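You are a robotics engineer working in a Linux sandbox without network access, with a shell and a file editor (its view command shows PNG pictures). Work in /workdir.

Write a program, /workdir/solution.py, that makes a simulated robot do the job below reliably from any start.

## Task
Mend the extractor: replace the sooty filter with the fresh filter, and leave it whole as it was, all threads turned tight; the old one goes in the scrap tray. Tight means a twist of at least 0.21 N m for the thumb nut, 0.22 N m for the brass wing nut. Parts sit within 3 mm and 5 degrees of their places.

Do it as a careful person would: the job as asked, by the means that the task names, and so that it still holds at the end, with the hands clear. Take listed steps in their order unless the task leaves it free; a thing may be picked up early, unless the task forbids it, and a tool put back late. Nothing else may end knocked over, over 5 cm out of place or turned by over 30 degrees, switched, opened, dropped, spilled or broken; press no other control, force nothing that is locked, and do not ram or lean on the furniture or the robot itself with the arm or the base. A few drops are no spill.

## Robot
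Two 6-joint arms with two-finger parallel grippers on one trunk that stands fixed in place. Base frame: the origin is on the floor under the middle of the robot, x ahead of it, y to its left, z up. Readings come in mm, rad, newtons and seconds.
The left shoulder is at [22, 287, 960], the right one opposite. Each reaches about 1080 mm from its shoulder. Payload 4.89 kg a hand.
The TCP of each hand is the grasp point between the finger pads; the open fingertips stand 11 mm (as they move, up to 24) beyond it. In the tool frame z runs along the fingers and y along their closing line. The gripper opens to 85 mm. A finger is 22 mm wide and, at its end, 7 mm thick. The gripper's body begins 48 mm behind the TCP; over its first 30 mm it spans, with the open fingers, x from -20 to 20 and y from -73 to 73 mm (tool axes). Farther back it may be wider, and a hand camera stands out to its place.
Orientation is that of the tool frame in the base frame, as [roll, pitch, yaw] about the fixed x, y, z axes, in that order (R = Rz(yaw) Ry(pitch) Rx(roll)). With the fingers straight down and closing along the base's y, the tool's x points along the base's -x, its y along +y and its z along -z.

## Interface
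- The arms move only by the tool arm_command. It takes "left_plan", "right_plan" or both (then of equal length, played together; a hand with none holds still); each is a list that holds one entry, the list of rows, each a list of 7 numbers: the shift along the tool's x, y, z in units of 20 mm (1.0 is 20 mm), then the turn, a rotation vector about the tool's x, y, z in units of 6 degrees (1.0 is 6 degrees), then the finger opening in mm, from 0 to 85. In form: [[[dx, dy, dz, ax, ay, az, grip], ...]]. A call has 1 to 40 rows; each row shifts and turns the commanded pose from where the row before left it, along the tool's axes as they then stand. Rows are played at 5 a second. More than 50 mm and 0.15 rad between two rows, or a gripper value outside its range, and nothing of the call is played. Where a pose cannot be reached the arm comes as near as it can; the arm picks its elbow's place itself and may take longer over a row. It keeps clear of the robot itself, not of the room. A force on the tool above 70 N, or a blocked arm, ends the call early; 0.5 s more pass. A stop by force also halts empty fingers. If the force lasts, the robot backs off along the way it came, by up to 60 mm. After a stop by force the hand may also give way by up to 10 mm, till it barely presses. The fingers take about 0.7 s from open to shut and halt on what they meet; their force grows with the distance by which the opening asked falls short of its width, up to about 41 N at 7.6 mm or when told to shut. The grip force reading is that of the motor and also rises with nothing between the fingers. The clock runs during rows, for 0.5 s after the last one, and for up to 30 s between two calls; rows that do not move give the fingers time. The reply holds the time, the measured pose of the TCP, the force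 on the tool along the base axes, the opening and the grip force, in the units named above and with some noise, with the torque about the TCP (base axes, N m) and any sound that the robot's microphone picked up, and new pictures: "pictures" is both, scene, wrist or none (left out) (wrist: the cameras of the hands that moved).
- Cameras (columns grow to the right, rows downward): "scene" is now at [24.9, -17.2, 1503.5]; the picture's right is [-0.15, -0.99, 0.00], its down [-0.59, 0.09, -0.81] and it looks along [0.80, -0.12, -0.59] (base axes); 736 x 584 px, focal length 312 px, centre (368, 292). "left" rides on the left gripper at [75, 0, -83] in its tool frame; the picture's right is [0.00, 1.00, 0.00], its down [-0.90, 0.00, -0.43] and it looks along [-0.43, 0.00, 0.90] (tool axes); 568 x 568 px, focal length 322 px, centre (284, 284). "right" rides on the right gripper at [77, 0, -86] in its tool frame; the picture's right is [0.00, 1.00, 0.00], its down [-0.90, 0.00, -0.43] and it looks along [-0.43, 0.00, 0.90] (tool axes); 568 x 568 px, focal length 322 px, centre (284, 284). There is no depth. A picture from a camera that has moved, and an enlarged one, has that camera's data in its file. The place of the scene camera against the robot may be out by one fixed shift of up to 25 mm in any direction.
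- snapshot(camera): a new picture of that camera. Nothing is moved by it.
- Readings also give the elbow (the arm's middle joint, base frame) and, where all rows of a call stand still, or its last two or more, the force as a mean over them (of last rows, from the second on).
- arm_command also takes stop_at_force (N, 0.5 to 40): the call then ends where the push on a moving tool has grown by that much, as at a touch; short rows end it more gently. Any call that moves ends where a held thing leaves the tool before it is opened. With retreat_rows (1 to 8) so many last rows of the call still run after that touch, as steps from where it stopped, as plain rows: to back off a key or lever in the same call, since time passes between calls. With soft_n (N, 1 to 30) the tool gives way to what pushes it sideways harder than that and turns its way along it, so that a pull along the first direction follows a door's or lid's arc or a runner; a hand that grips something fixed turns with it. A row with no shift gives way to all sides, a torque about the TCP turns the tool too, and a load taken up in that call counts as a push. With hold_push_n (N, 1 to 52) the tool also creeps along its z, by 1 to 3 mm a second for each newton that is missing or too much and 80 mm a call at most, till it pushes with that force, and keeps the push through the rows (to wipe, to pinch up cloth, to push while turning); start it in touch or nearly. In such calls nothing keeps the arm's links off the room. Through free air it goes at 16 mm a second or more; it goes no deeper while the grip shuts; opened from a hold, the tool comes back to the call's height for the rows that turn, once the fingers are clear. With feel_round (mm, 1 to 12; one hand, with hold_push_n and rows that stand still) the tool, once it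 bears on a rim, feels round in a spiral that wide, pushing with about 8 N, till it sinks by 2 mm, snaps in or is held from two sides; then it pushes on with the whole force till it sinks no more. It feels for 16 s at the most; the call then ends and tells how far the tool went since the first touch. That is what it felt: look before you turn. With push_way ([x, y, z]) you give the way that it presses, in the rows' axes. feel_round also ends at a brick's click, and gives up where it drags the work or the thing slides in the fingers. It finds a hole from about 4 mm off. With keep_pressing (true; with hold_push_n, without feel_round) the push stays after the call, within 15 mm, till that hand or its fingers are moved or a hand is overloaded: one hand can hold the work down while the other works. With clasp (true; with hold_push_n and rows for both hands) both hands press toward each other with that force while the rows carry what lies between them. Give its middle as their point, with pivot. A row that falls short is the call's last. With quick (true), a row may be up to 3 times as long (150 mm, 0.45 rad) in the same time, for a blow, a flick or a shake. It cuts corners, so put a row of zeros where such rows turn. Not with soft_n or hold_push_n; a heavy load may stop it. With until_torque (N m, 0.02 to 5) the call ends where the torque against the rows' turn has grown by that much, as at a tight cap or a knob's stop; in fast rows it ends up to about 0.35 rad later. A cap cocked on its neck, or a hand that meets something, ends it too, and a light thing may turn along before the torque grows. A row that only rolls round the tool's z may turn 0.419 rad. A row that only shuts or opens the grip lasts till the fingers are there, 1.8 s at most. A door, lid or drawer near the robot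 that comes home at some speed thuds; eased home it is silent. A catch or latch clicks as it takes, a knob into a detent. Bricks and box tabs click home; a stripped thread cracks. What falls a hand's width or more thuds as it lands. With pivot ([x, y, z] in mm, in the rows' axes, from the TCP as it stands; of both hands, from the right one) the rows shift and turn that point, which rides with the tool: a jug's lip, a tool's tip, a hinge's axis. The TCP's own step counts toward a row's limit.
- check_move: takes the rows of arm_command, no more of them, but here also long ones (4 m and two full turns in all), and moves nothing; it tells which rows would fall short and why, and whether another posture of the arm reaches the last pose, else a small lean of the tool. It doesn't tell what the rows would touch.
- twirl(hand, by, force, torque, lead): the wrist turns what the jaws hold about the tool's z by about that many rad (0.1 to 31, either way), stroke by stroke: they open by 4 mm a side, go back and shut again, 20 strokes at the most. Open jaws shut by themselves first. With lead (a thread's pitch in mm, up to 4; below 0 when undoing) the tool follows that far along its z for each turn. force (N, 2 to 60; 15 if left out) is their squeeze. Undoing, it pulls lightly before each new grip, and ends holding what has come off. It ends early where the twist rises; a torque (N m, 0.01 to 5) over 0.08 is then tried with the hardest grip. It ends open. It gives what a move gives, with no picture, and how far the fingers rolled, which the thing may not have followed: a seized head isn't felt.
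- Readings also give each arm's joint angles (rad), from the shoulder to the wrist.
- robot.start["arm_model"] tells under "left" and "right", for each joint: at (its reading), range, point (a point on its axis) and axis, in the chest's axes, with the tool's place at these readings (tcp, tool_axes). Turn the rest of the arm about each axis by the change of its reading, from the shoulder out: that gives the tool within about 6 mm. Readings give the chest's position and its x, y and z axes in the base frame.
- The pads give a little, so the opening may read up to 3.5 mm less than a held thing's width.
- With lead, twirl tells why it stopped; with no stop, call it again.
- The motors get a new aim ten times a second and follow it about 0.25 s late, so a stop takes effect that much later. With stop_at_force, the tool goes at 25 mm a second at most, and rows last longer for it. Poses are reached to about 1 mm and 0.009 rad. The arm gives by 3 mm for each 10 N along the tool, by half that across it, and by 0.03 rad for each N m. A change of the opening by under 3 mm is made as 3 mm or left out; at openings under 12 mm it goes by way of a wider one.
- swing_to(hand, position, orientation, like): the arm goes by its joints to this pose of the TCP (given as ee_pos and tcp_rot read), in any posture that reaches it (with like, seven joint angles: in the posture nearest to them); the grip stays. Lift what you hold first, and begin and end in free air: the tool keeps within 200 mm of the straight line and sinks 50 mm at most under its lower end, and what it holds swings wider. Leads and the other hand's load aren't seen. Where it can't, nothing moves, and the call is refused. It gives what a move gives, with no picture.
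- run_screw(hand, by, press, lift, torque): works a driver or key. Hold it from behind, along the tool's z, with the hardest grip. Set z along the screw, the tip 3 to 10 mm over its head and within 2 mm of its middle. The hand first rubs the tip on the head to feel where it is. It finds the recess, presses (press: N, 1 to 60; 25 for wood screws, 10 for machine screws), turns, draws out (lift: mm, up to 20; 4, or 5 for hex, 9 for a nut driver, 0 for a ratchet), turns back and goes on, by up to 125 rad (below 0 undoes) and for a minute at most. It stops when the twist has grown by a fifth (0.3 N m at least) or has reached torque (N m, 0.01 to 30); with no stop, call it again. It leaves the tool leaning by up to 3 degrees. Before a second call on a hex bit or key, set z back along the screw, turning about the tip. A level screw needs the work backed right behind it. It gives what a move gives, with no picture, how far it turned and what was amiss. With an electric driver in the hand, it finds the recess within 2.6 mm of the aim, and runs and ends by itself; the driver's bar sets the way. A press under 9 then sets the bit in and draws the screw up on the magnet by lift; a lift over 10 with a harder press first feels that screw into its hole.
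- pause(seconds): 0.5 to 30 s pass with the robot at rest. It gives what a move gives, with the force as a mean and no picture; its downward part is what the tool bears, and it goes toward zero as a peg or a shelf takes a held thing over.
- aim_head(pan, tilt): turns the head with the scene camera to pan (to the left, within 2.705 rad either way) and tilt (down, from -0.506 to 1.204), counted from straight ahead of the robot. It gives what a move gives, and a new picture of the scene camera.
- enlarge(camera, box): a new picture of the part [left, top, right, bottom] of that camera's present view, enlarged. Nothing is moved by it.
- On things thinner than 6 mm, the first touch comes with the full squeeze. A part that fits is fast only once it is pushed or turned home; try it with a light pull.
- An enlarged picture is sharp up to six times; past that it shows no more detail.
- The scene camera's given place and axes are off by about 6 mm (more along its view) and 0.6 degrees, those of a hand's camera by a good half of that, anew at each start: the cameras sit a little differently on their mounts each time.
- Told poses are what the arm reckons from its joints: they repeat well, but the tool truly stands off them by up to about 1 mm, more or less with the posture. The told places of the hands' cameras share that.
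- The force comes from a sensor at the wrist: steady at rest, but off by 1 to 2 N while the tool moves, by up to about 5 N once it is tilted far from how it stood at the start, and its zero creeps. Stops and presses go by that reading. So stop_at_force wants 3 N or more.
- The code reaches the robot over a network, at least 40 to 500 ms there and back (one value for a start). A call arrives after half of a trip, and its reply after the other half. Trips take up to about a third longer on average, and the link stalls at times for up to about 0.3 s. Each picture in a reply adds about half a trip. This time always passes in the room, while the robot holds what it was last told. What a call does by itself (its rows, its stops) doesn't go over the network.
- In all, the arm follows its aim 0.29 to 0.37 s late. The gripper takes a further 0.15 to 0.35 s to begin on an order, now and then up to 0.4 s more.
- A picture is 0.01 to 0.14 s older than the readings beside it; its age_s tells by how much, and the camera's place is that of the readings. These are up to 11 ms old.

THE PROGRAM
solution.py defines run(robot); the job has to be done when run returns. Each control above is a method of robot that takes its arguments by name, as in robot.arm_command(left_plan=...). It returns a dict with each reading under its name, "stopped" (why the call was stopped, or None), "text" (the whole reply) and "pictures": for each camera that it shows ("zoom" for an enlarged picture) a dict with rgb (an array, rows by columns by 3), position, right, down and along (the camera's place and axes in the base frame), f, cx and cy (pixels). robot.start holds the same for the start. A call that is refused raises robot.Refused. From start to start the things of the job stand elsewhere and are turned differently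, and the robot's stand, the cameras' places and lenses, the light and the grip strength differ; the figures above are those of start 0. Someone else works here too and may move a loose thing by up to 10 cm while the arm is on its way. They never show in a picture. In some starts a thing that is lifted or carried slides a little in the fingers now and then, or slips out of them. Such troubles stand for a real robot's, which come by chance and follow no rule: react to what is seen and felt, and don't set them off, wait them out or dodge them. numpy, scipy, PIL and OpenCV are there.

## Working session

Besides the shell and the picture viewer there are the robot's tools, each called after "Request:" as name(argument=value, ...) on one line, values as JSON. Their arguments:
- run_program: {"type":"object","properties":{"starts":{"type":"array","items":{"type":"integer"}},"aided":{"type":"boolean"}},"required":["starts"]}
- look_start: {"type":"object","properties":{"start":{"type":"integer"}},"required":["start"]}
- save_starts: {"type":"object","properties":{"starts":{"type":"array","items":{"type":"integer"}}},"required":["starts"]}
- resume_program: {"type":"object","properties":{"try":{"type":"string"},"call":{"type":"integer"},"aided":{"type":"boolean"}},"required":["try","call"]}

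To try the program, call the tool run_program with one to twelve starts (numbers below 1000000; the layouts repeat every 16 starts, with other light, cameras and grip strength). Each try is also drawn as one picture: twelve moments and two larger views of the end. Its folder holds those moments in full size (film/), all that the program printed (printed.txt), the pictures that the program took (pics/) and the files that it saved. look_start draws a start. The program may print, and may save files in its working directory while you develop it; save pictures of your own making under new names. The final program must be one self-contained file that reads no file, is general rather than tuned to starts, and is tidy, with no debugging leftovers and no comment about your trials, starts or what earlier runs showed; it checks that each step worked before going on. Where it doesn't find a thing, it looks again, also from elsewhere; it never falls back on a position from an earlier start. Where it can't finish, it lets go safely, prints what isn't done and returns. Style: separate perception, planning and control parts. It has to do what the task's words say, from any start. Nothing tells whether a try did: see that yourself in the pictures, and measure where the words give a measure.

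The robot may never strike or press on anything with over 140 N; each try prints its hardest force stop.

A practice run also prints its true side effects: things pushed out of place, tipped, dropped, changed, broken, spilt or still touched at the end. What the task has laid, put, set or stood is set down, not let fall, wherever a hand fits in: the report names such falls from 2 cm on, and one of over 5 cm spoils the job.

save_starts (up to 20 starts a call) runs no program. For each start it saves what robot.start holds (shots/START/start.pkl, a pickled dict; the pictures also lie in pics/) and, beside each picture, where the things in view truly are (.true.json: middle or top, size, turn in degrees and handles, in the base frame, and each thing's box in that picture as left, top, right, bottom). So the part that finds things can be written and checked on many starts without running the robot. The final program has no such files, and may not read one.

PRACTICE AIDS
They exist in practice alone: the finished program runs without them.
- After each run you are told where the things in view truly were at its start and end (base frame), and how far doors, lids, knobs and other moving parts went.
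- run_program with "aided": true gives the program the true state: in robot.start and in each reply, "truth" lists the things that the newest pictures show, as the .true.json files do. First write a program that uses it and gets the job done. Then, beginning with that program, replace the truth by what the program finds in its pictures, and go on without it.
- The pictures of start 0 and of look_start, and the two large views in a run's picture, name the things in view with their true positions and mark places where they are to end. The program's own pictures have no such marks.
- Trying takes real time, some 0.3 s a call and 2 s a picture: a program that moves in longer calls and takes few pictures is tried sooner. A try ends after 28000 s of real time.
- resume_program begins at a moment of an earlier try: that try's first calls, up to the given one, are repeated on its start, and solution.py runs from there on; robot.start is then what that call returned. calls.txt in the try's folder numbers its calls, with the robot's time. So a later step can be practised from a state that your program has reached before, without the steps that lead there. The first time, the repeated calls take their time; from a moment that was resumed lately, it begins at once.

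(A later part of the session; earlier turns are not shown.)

View /workdir/pics/m0.png

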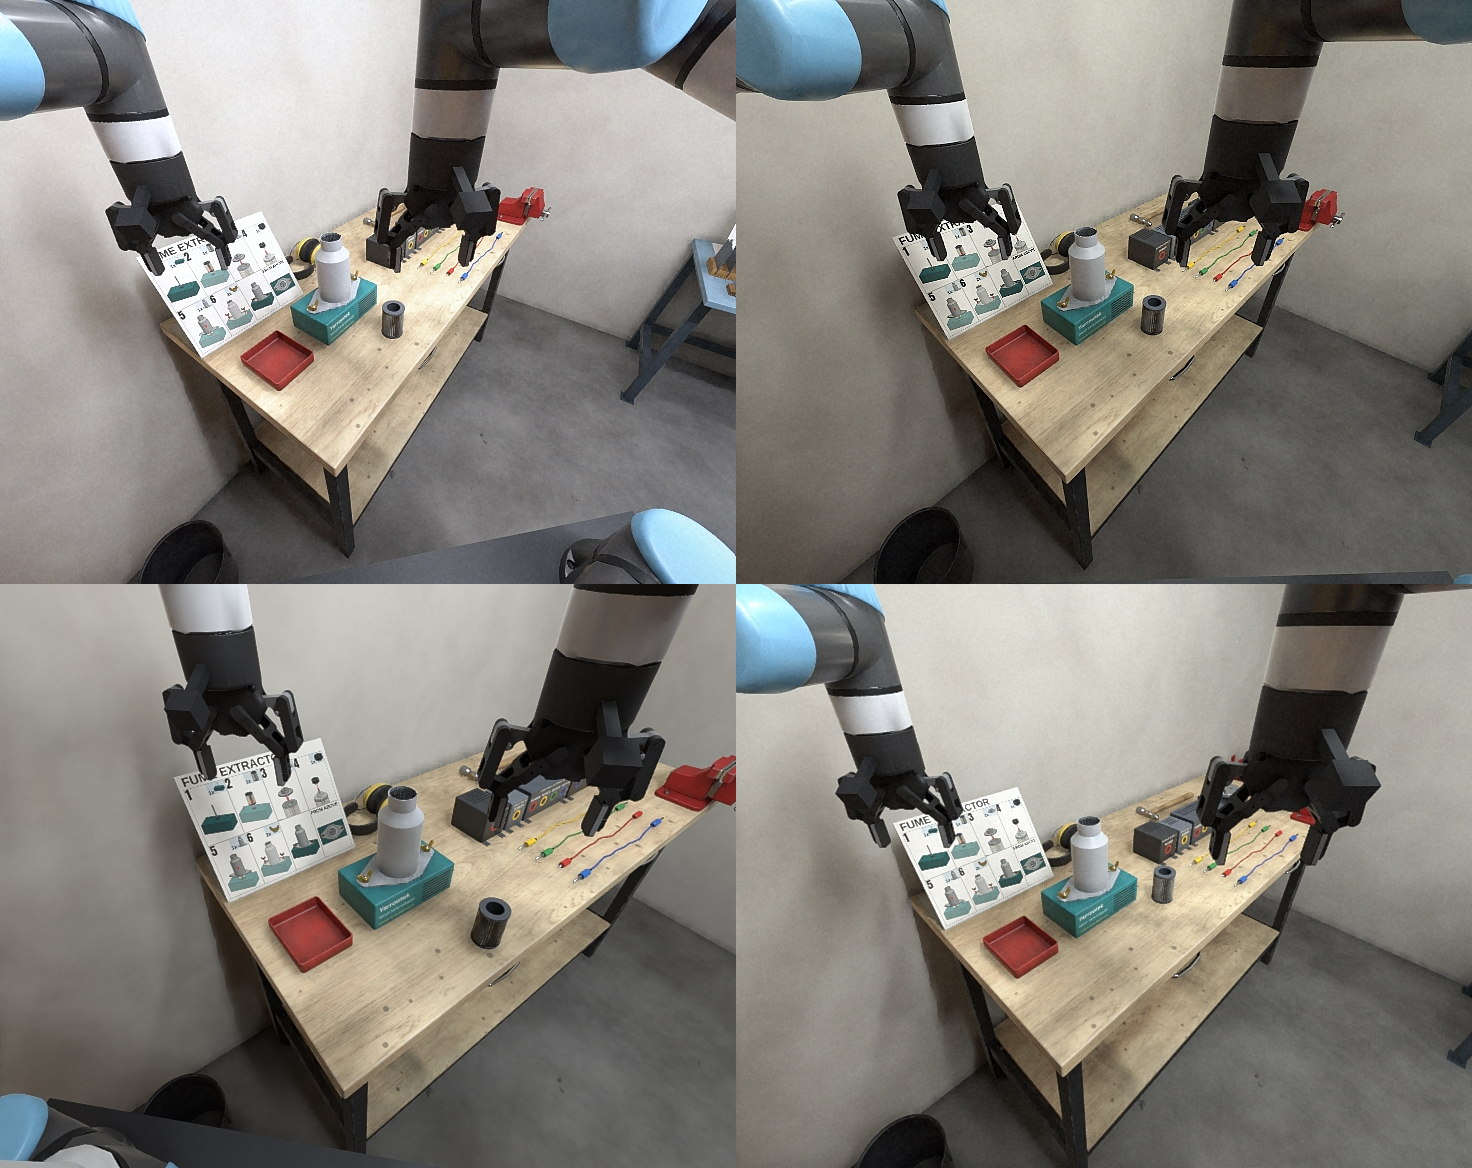

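View /workdir/pics/m1.png

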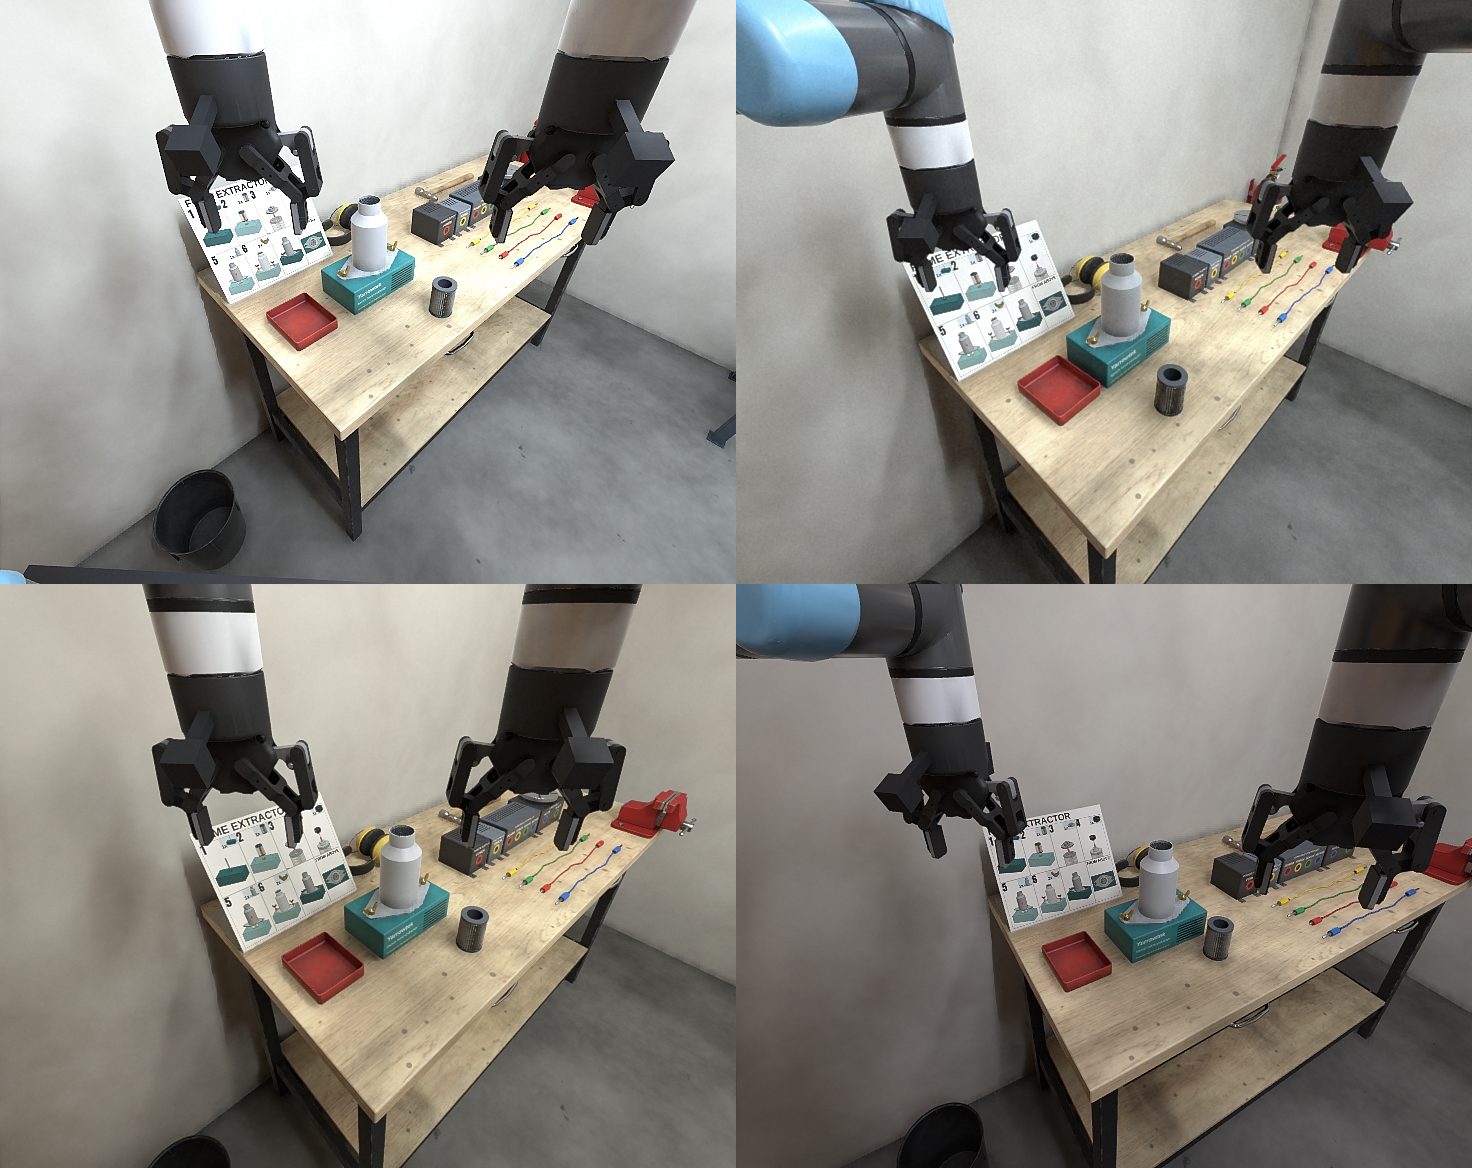

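View /workdir/pics/m2.png

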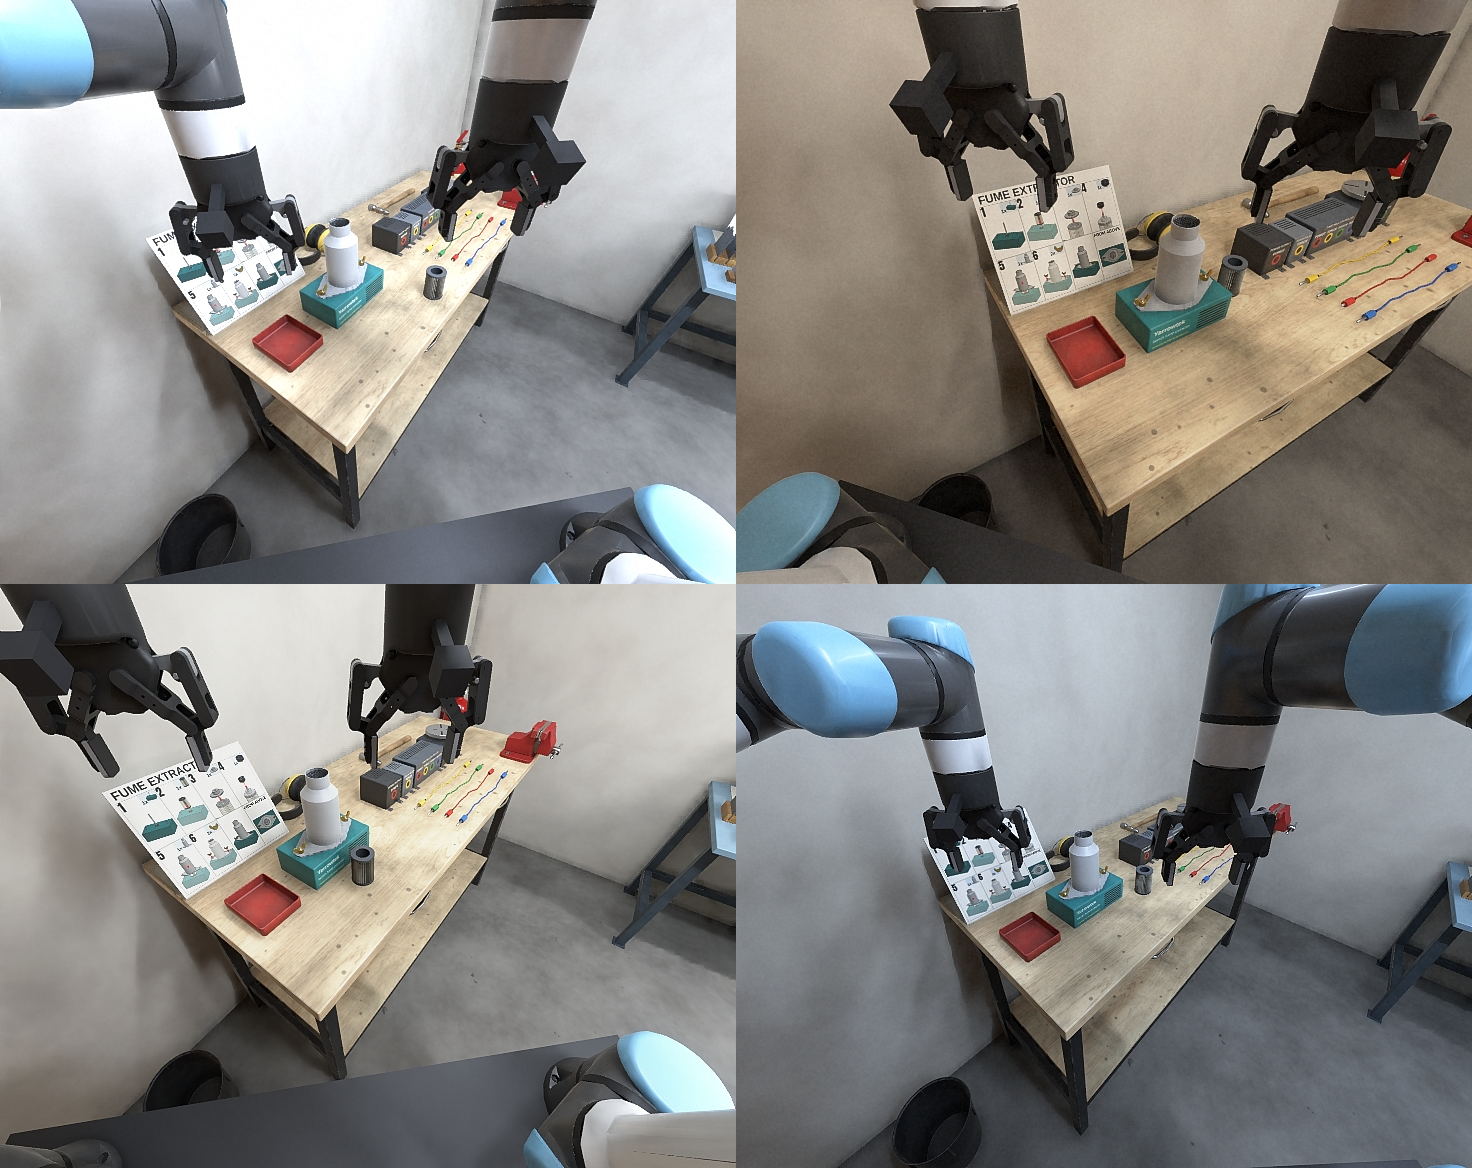

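View /workdir/pics/m3.png

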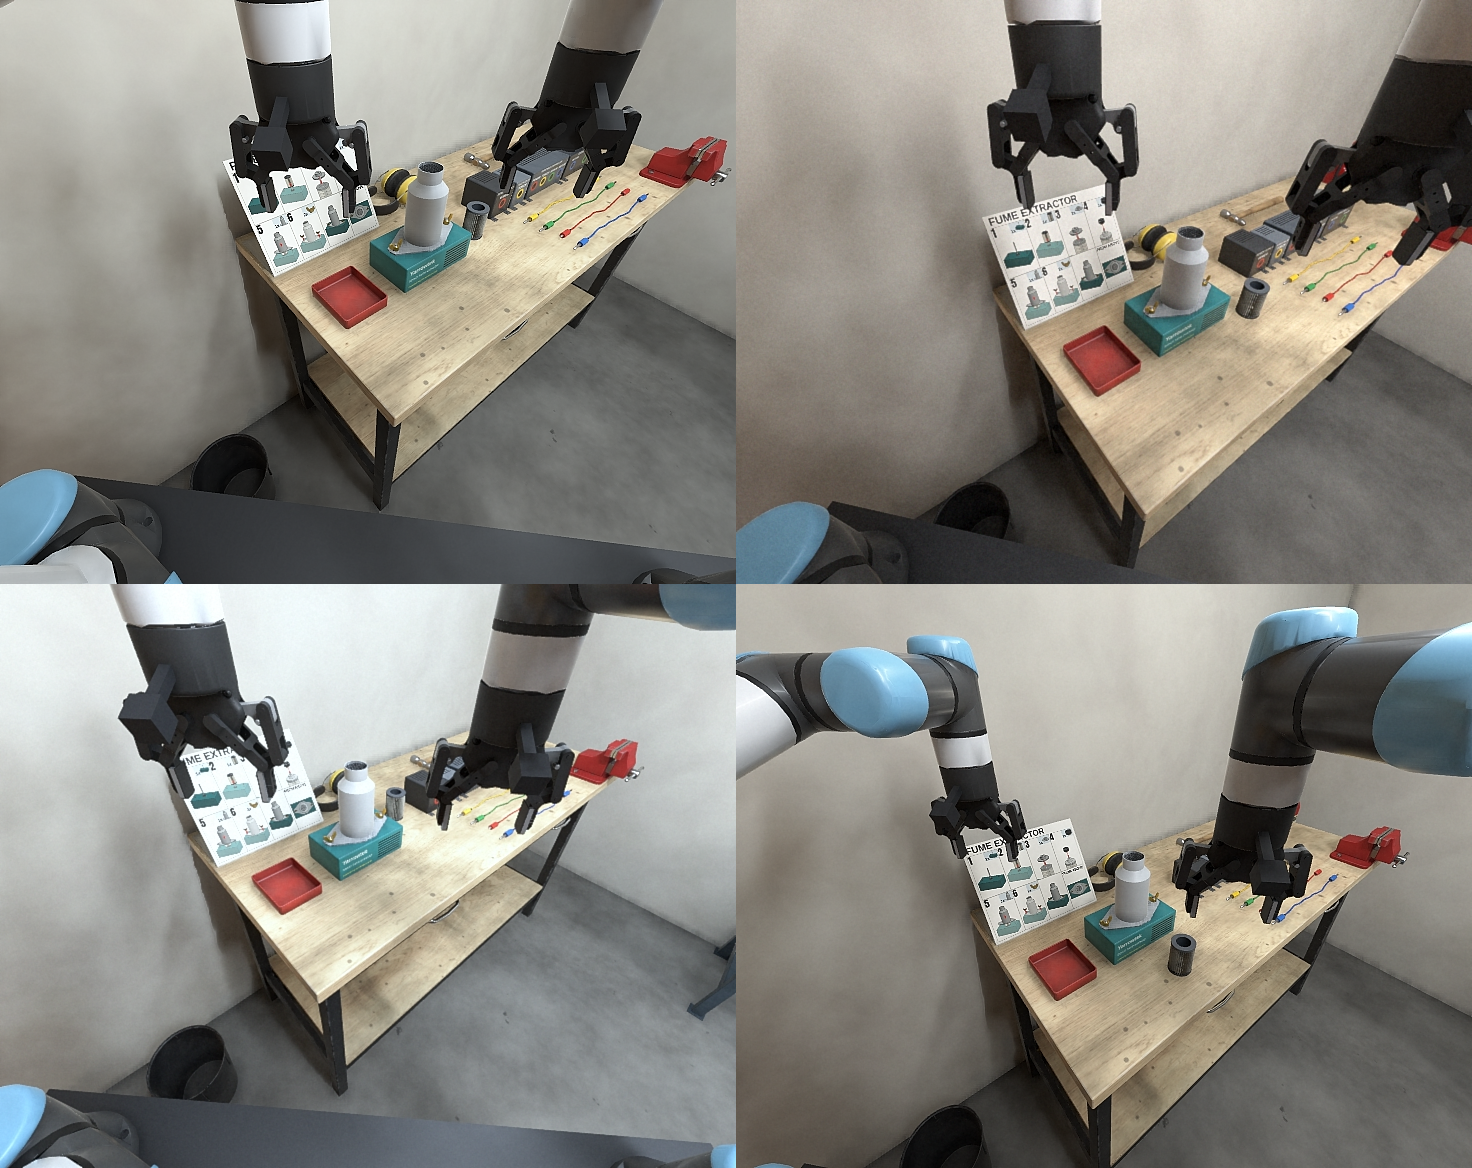

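```bash
mkdir -p /workdir/dev; cd /workdir; cat > dev/base.py <<'EOF'
import numpy as np, cv2, pickle
from scipy.spatial.transform import Rotation as Rot
from PIL import Image

def down(yaw):
    """fingers down; yaw=0: tool x along -x (camera toward the robot)"""
    return Rot.from_euler('z', yaw).as_matrix() @ np.diag([-1., 1., -1.])

class Arm:
    def __init__(s, robot, side):
        s.r, s.side = robot, side
        s.last = robot.start
        s.p = np.array(robot.start[side+'_ee_pos'], float)
        s.R = Rot.from_euler('xyz', robot.start[side+'_tcp_rot']).as_matrix()
        s.g = 85.
    def meas(s):
        return np.array(s.last[s.side+'_ee_pos'], float), Rot.from_euler('xyz', s.last[s.side+'_tcp_rot']).as_matrix()
    def sync(s):
        s.p, s.R = s.meas()
    def rows(s, p, R, g, step, astep):
        d = np.array(p, float) - s.p
        rv = Rot.from_matrix(s.R.T @ R).as_rotvec()
        n = max(1, int(np.ceil(np.linalg.norm(d)/step)), int(np.ceil(np.linalg.norm(rv)/astep)))
        out = []
        Rc = s.R.copy()
        for i in range(n):
            out.append([*(Rc.T @ d / n / 20), *(np.degrees(rv)/n/6), g])
            Rc = Rc @ Rot.from_rotvec(rv/n).as_matrix()
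        return [[float(x) for x in r] for r in out]
    def go(s, p=None, R=None, g=None, step=40, astep=0.14, hold=0, **kw):
        p = s.p if p is None else np.array(p, float)
        R = s.R if R is None else R
        g = s.g if g is None else g
        rows = s.rows(p, R, g, step, astep) + [[0,0,0,0,0,0,g]]*hold
        for i in range(0, len(rows), 40):
            s.last = s.r.arm_command(**{s.side+'_plan': [rows[i:i+40]]}, **kw)
            if s.last['stopped']:
                print('STOP', s.last['stopped']); s.g = g; s.sync(); return s.last
        s.p, s.R, s.g = p.copy(), R.copy(), g
        return s.last
    def show(s, tag=''):
        l = s.last; k = s.side
        print(tag, 't', l['clock'], 'p', l[k+'_ee_pos'], 'rot', l[k+'_tcp_rot'], 'F', l[k+'_wrist_force'], 'T', l[k+'_torque'], 'w', l[k+'_grip_width'], 'gf', l[k+'_grip_force'], 'j', l[k+'_joint angles'], 'stop', l['stopped'])

def proj(pic, P):
    d = np.asarray(P, float) - pic['position']
    z = d @ pic['along']
    return np.stack([pic['cx'] + pic['f']*(d @ pic['right'])/z, pic['cy'] + pic['f']*(d @ pic['down'])/z], -1)

def zoom(robot, cam, pic, P, half):
    u, v = proj(pic, P)
    h = pic['f']*half/((np.asarray(P)-pic['position']) @ pic['along'])
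    H, W = pic['rgb'].shape[:2]
    box = [int(max(0,u-h)), int(max(0,v-h)), int(min(W,u+h)), int(min(H,v+h))]
    return robot.enlarge(camera=cam, box=box)['pictures']['zoom']

def truth(rep, name):
    t = rep['truth']
    t = t['things'] if isinstance(t, dict) else t
    return [o for o in t if o['name'] == name]
EOF
cat > dev/e1.py <<'EOF'
def run(robot):
    print(robot.start['truth'])
    L, R = Arm(robot,'left'), Arm(robot,'right')
    c = np.array(truth(robot.start,'intake cowl')[0]['centre'])
    L.go(L.p+[-50,200,50])
    r = robot.snapshot(camera='scene')
    pic = r['pictures']['scene']
    z = zoom(robot,'scene',pic,[715,326,1020],200)
    print({k:(v.shape if k=='rgb' else v) for k,v in z.items()})
    zoom(robot,'scene',pic,c-[0,0,30],150)
    zoom(robot,'scene',pic,truth(robot.start,'fresh filter')[0]['centre'],70)
    # hand camera at the leaflet
    L.go([520,200,1250], down(np.radians(45)) @ Rot.from_euler('y',0.5).as_matrix(), pictures='wrist')
    L.show()
    print(L.last['text'])
    pic = L.last['pictures']['left']
    zoom(robot,'left',pic,[715,326,1020],200)
    L.go([400,350,1300], down(0))
    R.go([c[0]-20,c[1]-20,1230], down(np.radians(45)), pictures='both')
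    R.show()
    print(R.last['truth'])
    pic = R.last['pictures']['right']
    zoom(robot,'right',pic,[c[0],c[1],1000],130)
EOF
cat dev/base.py dev/e1.py > solution.py
```

```text
(no output)
```

Request:
run_program(starts=[2], aided=true)

```text
start 2: the program ran to its end; ended at 11 s after 10 calls; force stops 0; side effects: none; picture: runs/002_start2/film.png
truly, at the start (base frame, mm): fresh filter middle [526.0, -155.0, 942.0], turned 43.0 degrees; intake cowl middle [627.0, 33.0, 1062.0], turned -45.0 degrees; brass wing nut middle [569.0, 92.0, 990.0], turned -45.0 degrees; brass wing nut middle [686.0, -26.0, 990.0], turned -45.0 degrees; fume scrap top [475.0, 185.0, 904.0], turned -45.0 degrees; scrap tray middle [475.0, 185.0, 915.0], turned -45.0 degrees; leaflet middle [715.0, 326.0, 1020.0], turned -45.0 degrees; extractor housing middle [627.0, 33.0, 995.0], turned -45.0 degrees
truly, at the end (base frame, mm): fresh filter middle [526.0, -155.0, 942.0], turned 43.0 degrees; filter lid middle [627.0, 33.0, 1069.0], turned -45.0 degrees; intake cowl middle [627.0, 33.0, 1062.0], turned -45.0 degrees; thumb nut middle [627.0, 33.0, 1086.0], turned -45.0 degrees; brass wing nut middle [569.0, 92.0, 990.0], turned -45.0 degrees; brass wing nut middle [686.0, -26.0, 990.0], turned -45.0 degrees; fume scrap top [475.0, 185.0, 904.0], turned -45.0 degrees; extractor housing middle [627.0, 33.0, 995.0], turned -45.0 degrees; scrap tray middle [475.0, 185.0, 915.0], turned -45.0 degrees; leaflet middle [715.0, 326.0, 1020.0], turned -45.0 degrees; ear defenders middle [898.0, 120.0, 941.0], turned 45.0 degrees
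5, 200.2, 1250.0]
left_tcp_rot: [3.14, -0.503, -2.358]
left_wrist_force: [0.2, 1.1, 0.5]
left_torque: [-0.1, 0.0, 0.01]
left_grip_width: 85.2
left_grip_force: 0.1
left_joint angles: [0.007, 0.185, 0.0, 1.073, 0.888, 1.222, 0.724]
left_elbow: [137.9, 412.1, 1378.0]
right_ee_pos: [368.7, -121.9, 1277.1]
right_tcp_rot: [3.14, 0.0, 3.142]
right_wrist_force: [0.3, 0.0, 0.2]
right_torque: [0.0, 0.06, -0.02]
right_grip_width: 85.2
right_grip_force: 0.2
right_joint angles: [0.45, -0.141, 0.0, 1.351, 1.211, 1.569, 0.45]
right_elbow: [3.0, -440.0, 1381.1]
left joints allow a turn about the tool's z of: [3.665, -2.269]
chest position: [0.2, -0.3, 960.1]
chest axes: [[1.0, -0.0001, -0.0001], [0.0001, 1.0, 0.0], [0.0001, 0.0, 1.0]]
head pan, tilt: [0.15, 0.733]
 t 10.2 p [606.7, 12.7, 1231.6] rot [-3.142, -0.004, -2.36] F [0.0, 0.6, -0.1] T [-0.08, 0.03, 0.0] w 85.2 gf 0.1 j [0.476, 0.555, 0.0, 0.614, 1.166, 1.571, -0.305] stop None
[{'name': 'fresh filter', 'centre': [526.0, -155.0, 942.0], 'size': [58.0, 58.0, 85.0], 'yaw': 43.0, 'tilt': 0, 'foot_top_z': [900.0, 985.0]}, {'name': 'filter lid', 'centre': [627.0, 33.0, 1069.0], 'size': [58.0, 58.0, 16.0], 'yaw': -45.0, 'tilt': 0, 'foot_top_z': [1061.0, 1077.0]}, {'name': 'intake cowl', 'centre': [627.0, 33.0, 1062.0], 'size': [196.0, 106.0, 172.0], 'yaw': -45.0, 'tilt': 0, 'foot_top_z': [976.0, 1148.0]}, {'name': 'thumb nut', 'centre': [627.0, 33.0, 1086.0], 'size': [30.0, 30.0, 18.0], 'yaw': -45.0, 'tilt': 0, 'foot_top_z': [1077.0, 1095.0]}, {'name': 'brass wing nut', 'centre': [569.0, 92.0, 990.0], 'size': [36.0, 17.0, 21.0], 'yaw': -45.0, 'tilt': 0, 'foot_top_z': [980.0, 1001.0]}, {'name': 'brass wing nut', 'centre': [686.0, -26.0, 990.0], 'size': [36.0, 17.0, 21.0], 'yaw': -45.0, 'tilt': 0, 'foot_top_z': [980.0, 1001.0]}, {'name':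 'fume scrap', 'top': [475.0, 185.0, 904.0], 'size': [109.0, 129.0], 'yaw': -45.0}, {'name': 'extractor housing', 'centre': [627.0, 33.0, 995.0], 'size': [215.0, 130.0, 191.0], 'yaw': -45.0, 'tilt': 0, 'foot_top_z': [900.0, 1091.0]}, {'name': 'scrap tray', 'centre': [475.0, 185.0, 915.0], 'size': [115.0, 135.0, 30.0], 'yaw': -45.0, 'tilt': 0, 'foot_top_z': [900.0, 930.0]}, {'name': 'leaflet', 'centre': [715.0, 326.0, 1020.0], 'size': [330.0, 178.0, 239.0], 'yaw': -45.0, 'tilt': 0, 'foot_top_z': [900.0, 1139.0]}, {'name': 'ear defenders', 'centre': [898.0, 120.0, 941.0], 'size': [126.0, 191.0, 82.0], 'yaw': 45.0, 'tilt': 0, 'foot_top_z': [900.0, 982.0], 'handles': [[835.0, 184.0, 917.0]]}]
```

```bash
cd /workdir; ls runs/002_start2 runs/002_start2/pics; cat runs/002_start2/calls.txt; grep -n "position" runs/002_start2/printed.txt | head -3; cat runs/002_start2/pics/*zoom*.json
```

```text
runs/002_start2:
calls.txt
film
film.png
pics
printed.txt
solution.py

runs/002_start2/pics:
000_left.json
000_left.png
000_right.json
000_right.png
000_scene.json
000_scene.png
002_scene.json
002_scene.png
003_zoom.json
003_zoom.png
004_zoom.json
004_zoom.png
005_zoom.json
005_zoom.png
006_left.json
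006_left.png
007_zoom.json
007_zoom.png
010_right.json
010_right.png
010_scene.json
010_scene.png
011_zoom.json
011_zoom.png
1 1.9 s arm_command
2 2.0 s snapshot
3 2.3 s enlarge
4 2.5 s enlarge
5 2.6 s enlarge
6 5.0 s arm_command
7 5.1 s enlarge
8 7.3 s arm_command
9 10.2 s arm_command
10 10.5 s enlarge
2:{'position': array([  19.3,   16. , 1492.7]), 'right': array([ 0.1501, -0.9887,  0.    ]), 'down': array([-0.6619, -0.1005, -0.7429]), 'along': array([ 0.7344,  0.1115, -0.6694]), 'f': 1261.0, 'cx': 664.9, 'cy': 498.2, 'age_s': 0.08, 'rgb': (584, 736, 3)}
22:chest position: [0.2, -0.3, 960.1]
{"position": [19.3, 16.0, 1492.7], "right": [0.1501, -0.9887, 0.0], "down": [-0.6619, -0.1005, -0.7429], "along": [0.7344, 0.1115, -0.6694], "f": 1261.0, "cx": 664.9, "cy": 498.2, "age_s": 0.08}{"position": [19.3, 16.0, 1492.7], "right": [0.1501, -0.9887, 0.0], "down": [-0.6619, -0.1005, -0.7428], "along": [0.7344, 0.1115, -0.6695], "f": 1478.2, "cx": 224.9, "cy": 413.8, "age_s": 0.106}{"position": [19.3, 16.0, 1492.7], "right": [0.1501, -0.9887, 0.0], "down": [-0.6619, -0.1005, -0.7428], "along": [0.7344, 0.1115, -0.6695], "f": 3016.3, "cx": -650.1, "cy": -86.8, "age_s": 0.085}{"position": [501.6, 181.7, 1360.8], "right": [-0.7053, 0.7089, -0.0009], "down": [0.7077, 0.7041, -0.0577], "along": [-0.0403, -0.0414, -0.9983], "f": 461.9, "cx": 352.8, "cy": 160.6, "age_s": 0.079}{"position": [551.7, -41.3, 1318.2], "right": [-0.7047, 0.7095, 0.0], "down": [0.6417, 0.6372, 0.4267], "along": [0.3028, 0.3007, -0.9044], "f": 728.7, "cx": 285.1, "cy": 373.4, "age_s": 0.077}
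```

View /workdir/runs/002_start2/pics/003_zoom.png

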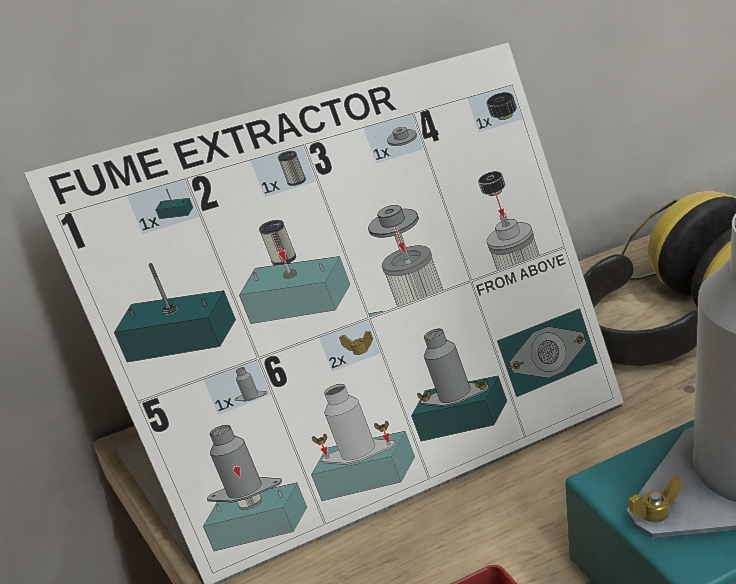

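View /workdir/runs/002_start2/pics/004_zoom.png

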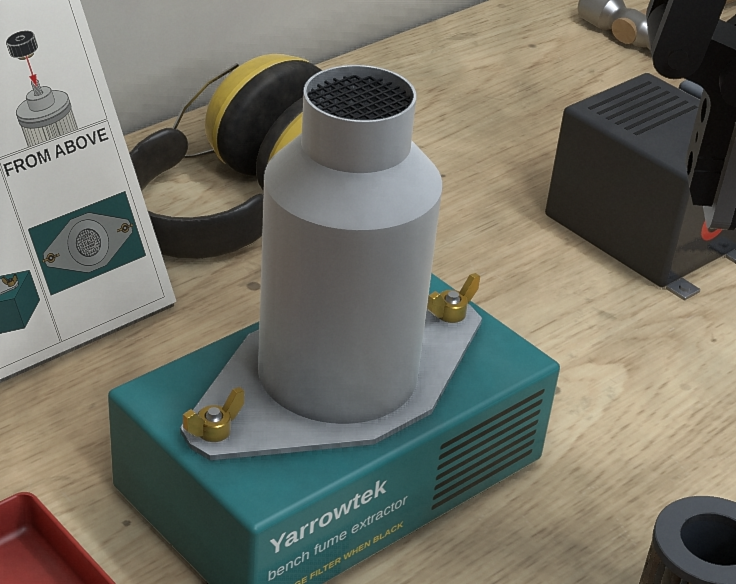

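View /workdir/runs/002_start2/pics/011_zoom.png

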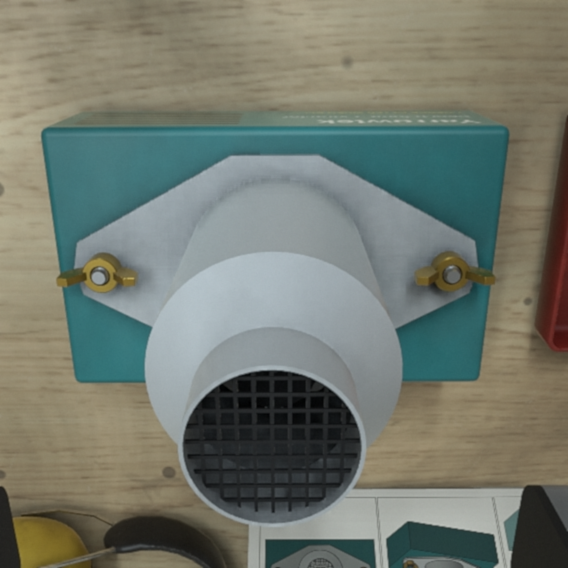

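View /workdir/runs/002_start2/pics/007_zoom.png

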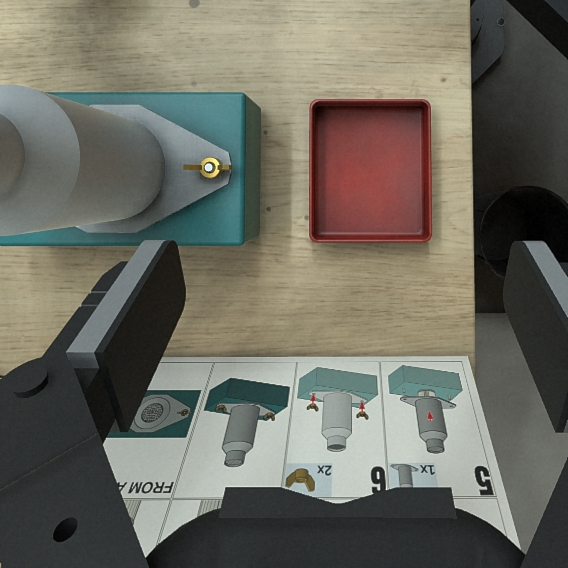

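```bash
cd /workdir; cat > dev/util.py <<'EOF'
import json, numpy as np, cv2
from PIL import Image
def load(path):
    path=path.replace('.png','')
    d=json.load(open(path+'.json'))
    for k in ('position','right','down','along'): d[k]=np.array(d[k],float)
    d['rgb']=np.array(Image.open(path+'.png').convert('RGB'))
    return d
def bp(p,u,v,z):
    r=p['along']+p['right']*(u-p['cx'])/p['f']+p['down']*(v-p['cy'])/p['f']
    return p['position']+r*(z-p['position'][2])/r[2]
def proj(pic, P):
    d = np.asarray(P, float) - pic['position']
    z = d @ pic['along']
    return np.stack([pic['cx'] + pic['f']*(d @ pic['right'])/z, pic['cy'] + pic['f']*(d @ pic['down'])/z], -1)
def montage(paths,out,cols=3,size=None):
    ims=[(Image.open(p).convert('RGB') if isinstance(p,str) else Image.fromarray(p)) for p in paths]
    if size: ims=[i.resize((size,int(size*i.height/i.width)),Image.LANCZOS) for i in ims]
    w=max(i.width for i in ims);h=max(i.height for i in ims)
    W=Image.new('RGB',(w*cols,h*((len(ims)+cols-1)//cols)))
    for k,i in enumerate(ims): W.paste(i,((k%cols)*w,(k//cols)*h))
    W.save(out)
EOF
python3 -c "
import sys; sys.path.insert(0,'dev')
from util import *
np.set_printoptions(precision=1,suppress=True)
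p=load('runs/002_start2/pics/011_zoom')
c=np.array([627.4,33,0]); a=np.array([1,-1,0])/2**.5; b=np.array([1,1,0])/2**.5
def f(n,u,v,z):
    P=bp(p,u,v,z)-c; print(n,round(P@a,1),round(P@b,1))
for n,u,v,z in [('top l',179,443,1148),('top r',367,443,1148),('top up',273,366,1148),('top dn',273,525,1148),('sh l',145,370,1100),('sh r',402,370,1100),('sh up',274,252,1100),('base up',277,179,980),('neck base',273,327,1120),('studB',99,276,992),('studA',452,274,992),('h',42,128,976),('h',509,127,976),('h',76,382,976),('h',480,380,976),('fl',231,155,980),('fl',320,155,980),('fl',77,242,980),('fl',476,241,980),('fl',477,289,980)]: f(n,u,v,z)
for x,y in [(698,-38),(698,33),(627,33),(769,33),(769,104),(663,-2),(627,-38),(733,68)]:
    s=''
    for n,d in [('A',(-58.7,58.7)),('C',(0,0)),('B',(58.7,-58.7))]:
        s+=f' {n}: L{np.hypot(x+d[0]-60,y+d[1]-420):.0f} R{np.hypot(x+d[0]-60,y+d[1]+420):.0f}'
    print(x,y,s)
for z in [910,950,995,1015,1088,1120,1135,1260]:
    print(z, np.hypot(np.sqrt(816.9**2-(z+242-960)**2)+100,134))
"
```

```text
top l 28.1 -5.0
top r -22.8 -4.9
top up 2.4 -27.9
top dn 2.9 22.2
sh l 45.6 -4.5
sh r -39.3 -4.2
sh up 2.6 -44.3
base up 2.9 -44.5
neck base 2.8 -27.5
studB 86.0 -2.6
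studA -78.2 -3.0
h 108.1 -66.5
h -101.1 -66.3
h 108.8 60.0
h -102.0 59.6
fl 23.5 -55.1
fl -16.5 -55.0
fl 97.7 -15.5
fl -90.9 -15.4
fl -94.0 8.4
698 -38  A: L704 R728 C: L785 R744 B: L867 R768
698 33  A: L666 R773 C: L746 R782 B: L827 R801
627 33  A: L605 R721 C: L686 R726 B: L768 R740
769 33  A: L728 R827 C: L808 R841 B: L888 R863
769 104  A: L699 R873 C: L776 R882 B: L854 R898
663 -2  A: L654 R724 C: L736 R734 B: L818 R753
627 -38  A: L646 R673 C: L729 R684 B: L811 R704
733 68  A: L681 R822 C: L759 R831 B: L839 R848
910 904.0026744473992
950 893.3701904461095
995 878.7793678380967
1015 871.3621710439182
1088 839.0722603465917
1120 822.1349173896052
1135 813.5617348935464
1260 723.7105660153568
```

```bash
cd /workdir; cat > dev/e2.py <<'EOF'
def run(robot):
    L, R = Arm(robot,'left'), Arm(robot,'right')
    L.go(L.p+[-50,250,50])
    R.go([520,0,1340], down(0))
    pic = robot.aim_head(pan=0, tilt=0.1)['pictures']['scene']
    for yaw, g in [(np.pi,40),(np.pi,4),(np.pi/2,40),(np.pi/2,4)]:
        if yaw==np.pi and g==40:
            R.go(R=down(-np.pi/2)); R.show(); print(R.last['text'][-400:])
        R.go(R=down(-yaw), g=g, hold=5)
        R.show()
        zoom(robot,'scene',pic,R.p+[0,0,90],125)
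    R.go([350,-350,1300], down(0), g=85)
    w = np.array(truth(robot.start,'brass wing nut')[0]['centre'])
    # side look at wing nut A with the left hand
    L.go([w[0]-70,w[1]-70,1150], down(np.radians(45)))
    L.go([w[0]-50,w[1]-50,1000], down(np.radians(45))@Rot.from_euler('y',0.9).as_matrix(), pictures='wrist')
    L.show()
    zoom(robot,'left',L.last['pictures']['left'],w,30)
    L.go([w[0]-70,w[1]-70,1150], down(np.radians(45)))
    L.go([w[0]-30,w[1]+30,1180], down(np.radians(-45)))
    L.go([w[0]-10,w[1]+10,1040], down(np.radians(-45)), g=45, hold=3, pictures='both')
    L.show()
    zoom(robot,'left',L.last['pictures']['left'],w,30)
EOF
cat dev/base.py dev/e2.py > solution.py
```

```text
(no output)
```

Request:
run_program(starts=[2], aided=true)

```text
start 2: the program ran to its end; ended at 37 s after 20 calls; force stops 1, the hardest at 80 N; side effects: none; picture: runs/003_start2/film.png
truly, at the start (base frame, mm): fresh filter middle [526.0, -155.0, 942.0], turned 43.0 degrees; intake cowl middle [627.0, 33.0, 1062.0], turned -45.0 degrees; brass wing nut middle [569.0, 92.0, 990.0], turned -45.0 degrees; brass wing nut middle [686.0, -26.0, 990.0], turned -45.0 degrees; fume scrap top [475.0, 185.0, 904.0], turned -45.0 degrees; scrap tray middle [475.0, 185.0, 915.0], turned -45.0 degrees; leaflet middle [715.0, 326.0, 1020.0], turned -45.0 degrees; extractor housing middle [627.0, 33.0, 995.0], turned -45.0 degrees
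truly, at the end (base frame, mm): fresh filter middle [526.0, -155.0, 942.0], turned 43.0 degrees; intake cowl middle [627.0, 33.0, 1062.0], turned -45.0 degrees; brass wing nut middle [569.0, 92.0, 990.0], turned -45.0 degrees; brass wing nut middle [686.0, -26.0, 990.0], turned -45.0 degrees; fume scrap top [475.0, 185.0, 904.0], turned -45.0 degrees; extractor housing middle [627.0, 33.0, 995.0], turned -45.0 degrees; scrap tray middle [475.0, 185.0, 915.0], turned -45.0 degrees; leaflet middle [715.0, 326.0, 1020.0], turned -45.0 degrees; left workbench drawer middle [648.0, -89.0, 778.0], slid to 0.0 (shut 0.0, open 415.0); ear defenders middle [898.0, 120.0, 941.0], turned 45.0 degrees; blue plug middle [741.0, -392.0, 907.0], turned 45.0 degrees; red plug middle [784.0, -364.0, 907.0], turned 45.0 degrees
truly, parts that move: left workbench drawer slides from 0 (shut) to 415 (open) mm: 0 at the start, 0 to 0 on the way, 0 at the end
 t 8.7 p [520.1, -0.1, 1340.3] rot [-3.142, 0.0, 1.571] F [-0.1, 0.3, 0.1] T [-0.04, 0.02, -0.02] w 85.2 gf 0.0 j [0.524, 0.51, 0.0, 0.365, 0.874, 1.573, 2.093] stop None
force: [-0.1, 0.3, 0.1]
right_torque: [-0.04, 0.02, -0.02]
right_grip_width: 85.2
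right_grip_force: 0.0
right_joint angles: [0.524, 0.51, 0.0, 0.365, 0.874, 1.573, 2.093]
right_elbow: [236.0, -309.9, 1331.1]
right joints allow a turn about the tool's z of: [0.873, -5.061]
chest position: [0.1, -0.2, 960.1]
chest axes: [[1.0, 0.0, 0.0], [0.0, 1.0, 0.0], [0.0, 0.0, 1.0]]
head pan, tilt: [0.0, 0.099]
 t 11.0 p [521.1, -1.2, 1340.4] rot [-3.141, 0.0, 0.603] F [0.1, 0.1, 0.2] T [0.03, 0.0, 0.01] w 40.3 gf 0.0 j [0.52, 0.511, 0.0, 0.361, 0.873, 1.571, 3.06] stop None
 t 13.7 p [521.1, -1.3, 1340.4] rot [-3.135, -0.005, 0.604] F [0.3, 0.4, 0.2] T [-0.06, 0.05, 0.0] w 2.8 gf 0.0 j [0.517, 0.503, 0.0, 0.379, 0.885, 1.564, 3.054] stop None
 t 18.1 p [520.9, -1.3, 1340.3] rot [3.14, -0.003, 2.171] F [0.1, 0.0, 0.2] T [0.02, 0.01, -0.01] w 40.0 gf 0.1 j [0.518, 0.506, 0.0, 0.37, 0.878, 1.567, 1.489] stop None
 t 20.7 p [520.9, -1.3, 1340.2] rot [3.14, -0.003, 2.171] F [-0.2, 0.1, 0.3] T [0.01, -0.02, 0.0] w 4.0 gf 0.1 j [0.518, 0.506, 0.0, 0.37, 0.878, 1.567, 1.489] stop None
STOP stopped in row 7 (left hand): the force on the tool passed its limit at 80 N (the readings are from after the stop); the commanded pose is now the measured one
 t 29.3 p [512.1, 31.1, 1050.4] rot [-2.993, -0.623, -2.485] F [-3.9, -0.1, 2.2] T [-0.07, -0.36, -0.12] w 85.2 gf 0.0 j [0.248, 0.276, 0.0, 1.541, 1.525, 0.995, 0.866] stop stopped in row 7 (left hand): the force on the tool passed its limit at 80 N (the readings are from after the stop); the commanded pose is now the measured one
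 t 36.5 p [558.5, 102.9, 1038.0] rot [-3.117, -0.024, 2.359] F [-0.2, -0.2, 0.2] T [0.02, -0.01, -0.01] w 45.3 gf 0.1 j [0.333, 0.239, 0.0, 1.562, 1.77, 1.56, -0.449] stop None
```

```bash
cd /workdir; ls runs/003_start2/pics | grep png; python3 -c "
import sys,glob; sys.path.insert(0,'dev')
from util import *
z=sorted(glob.glob('runs/003_start2/pics/*zoom.png'))
montage(z[:4],'pics/a.png',2)
montage(z[4:]+sorted(glob.glob('runs/003_start2/pics/*left.png'))[1:],'pics/b.png',2)
"
```

```text
000_left.png
000_right.png
000_scene.png
003_scene.png
007_zoom.png
009_zoom.png
012_zoom.png
014_zoom.png
018_left.png
020_zoom.png
024_left.png
024_scene.png
025_zoom.png
```

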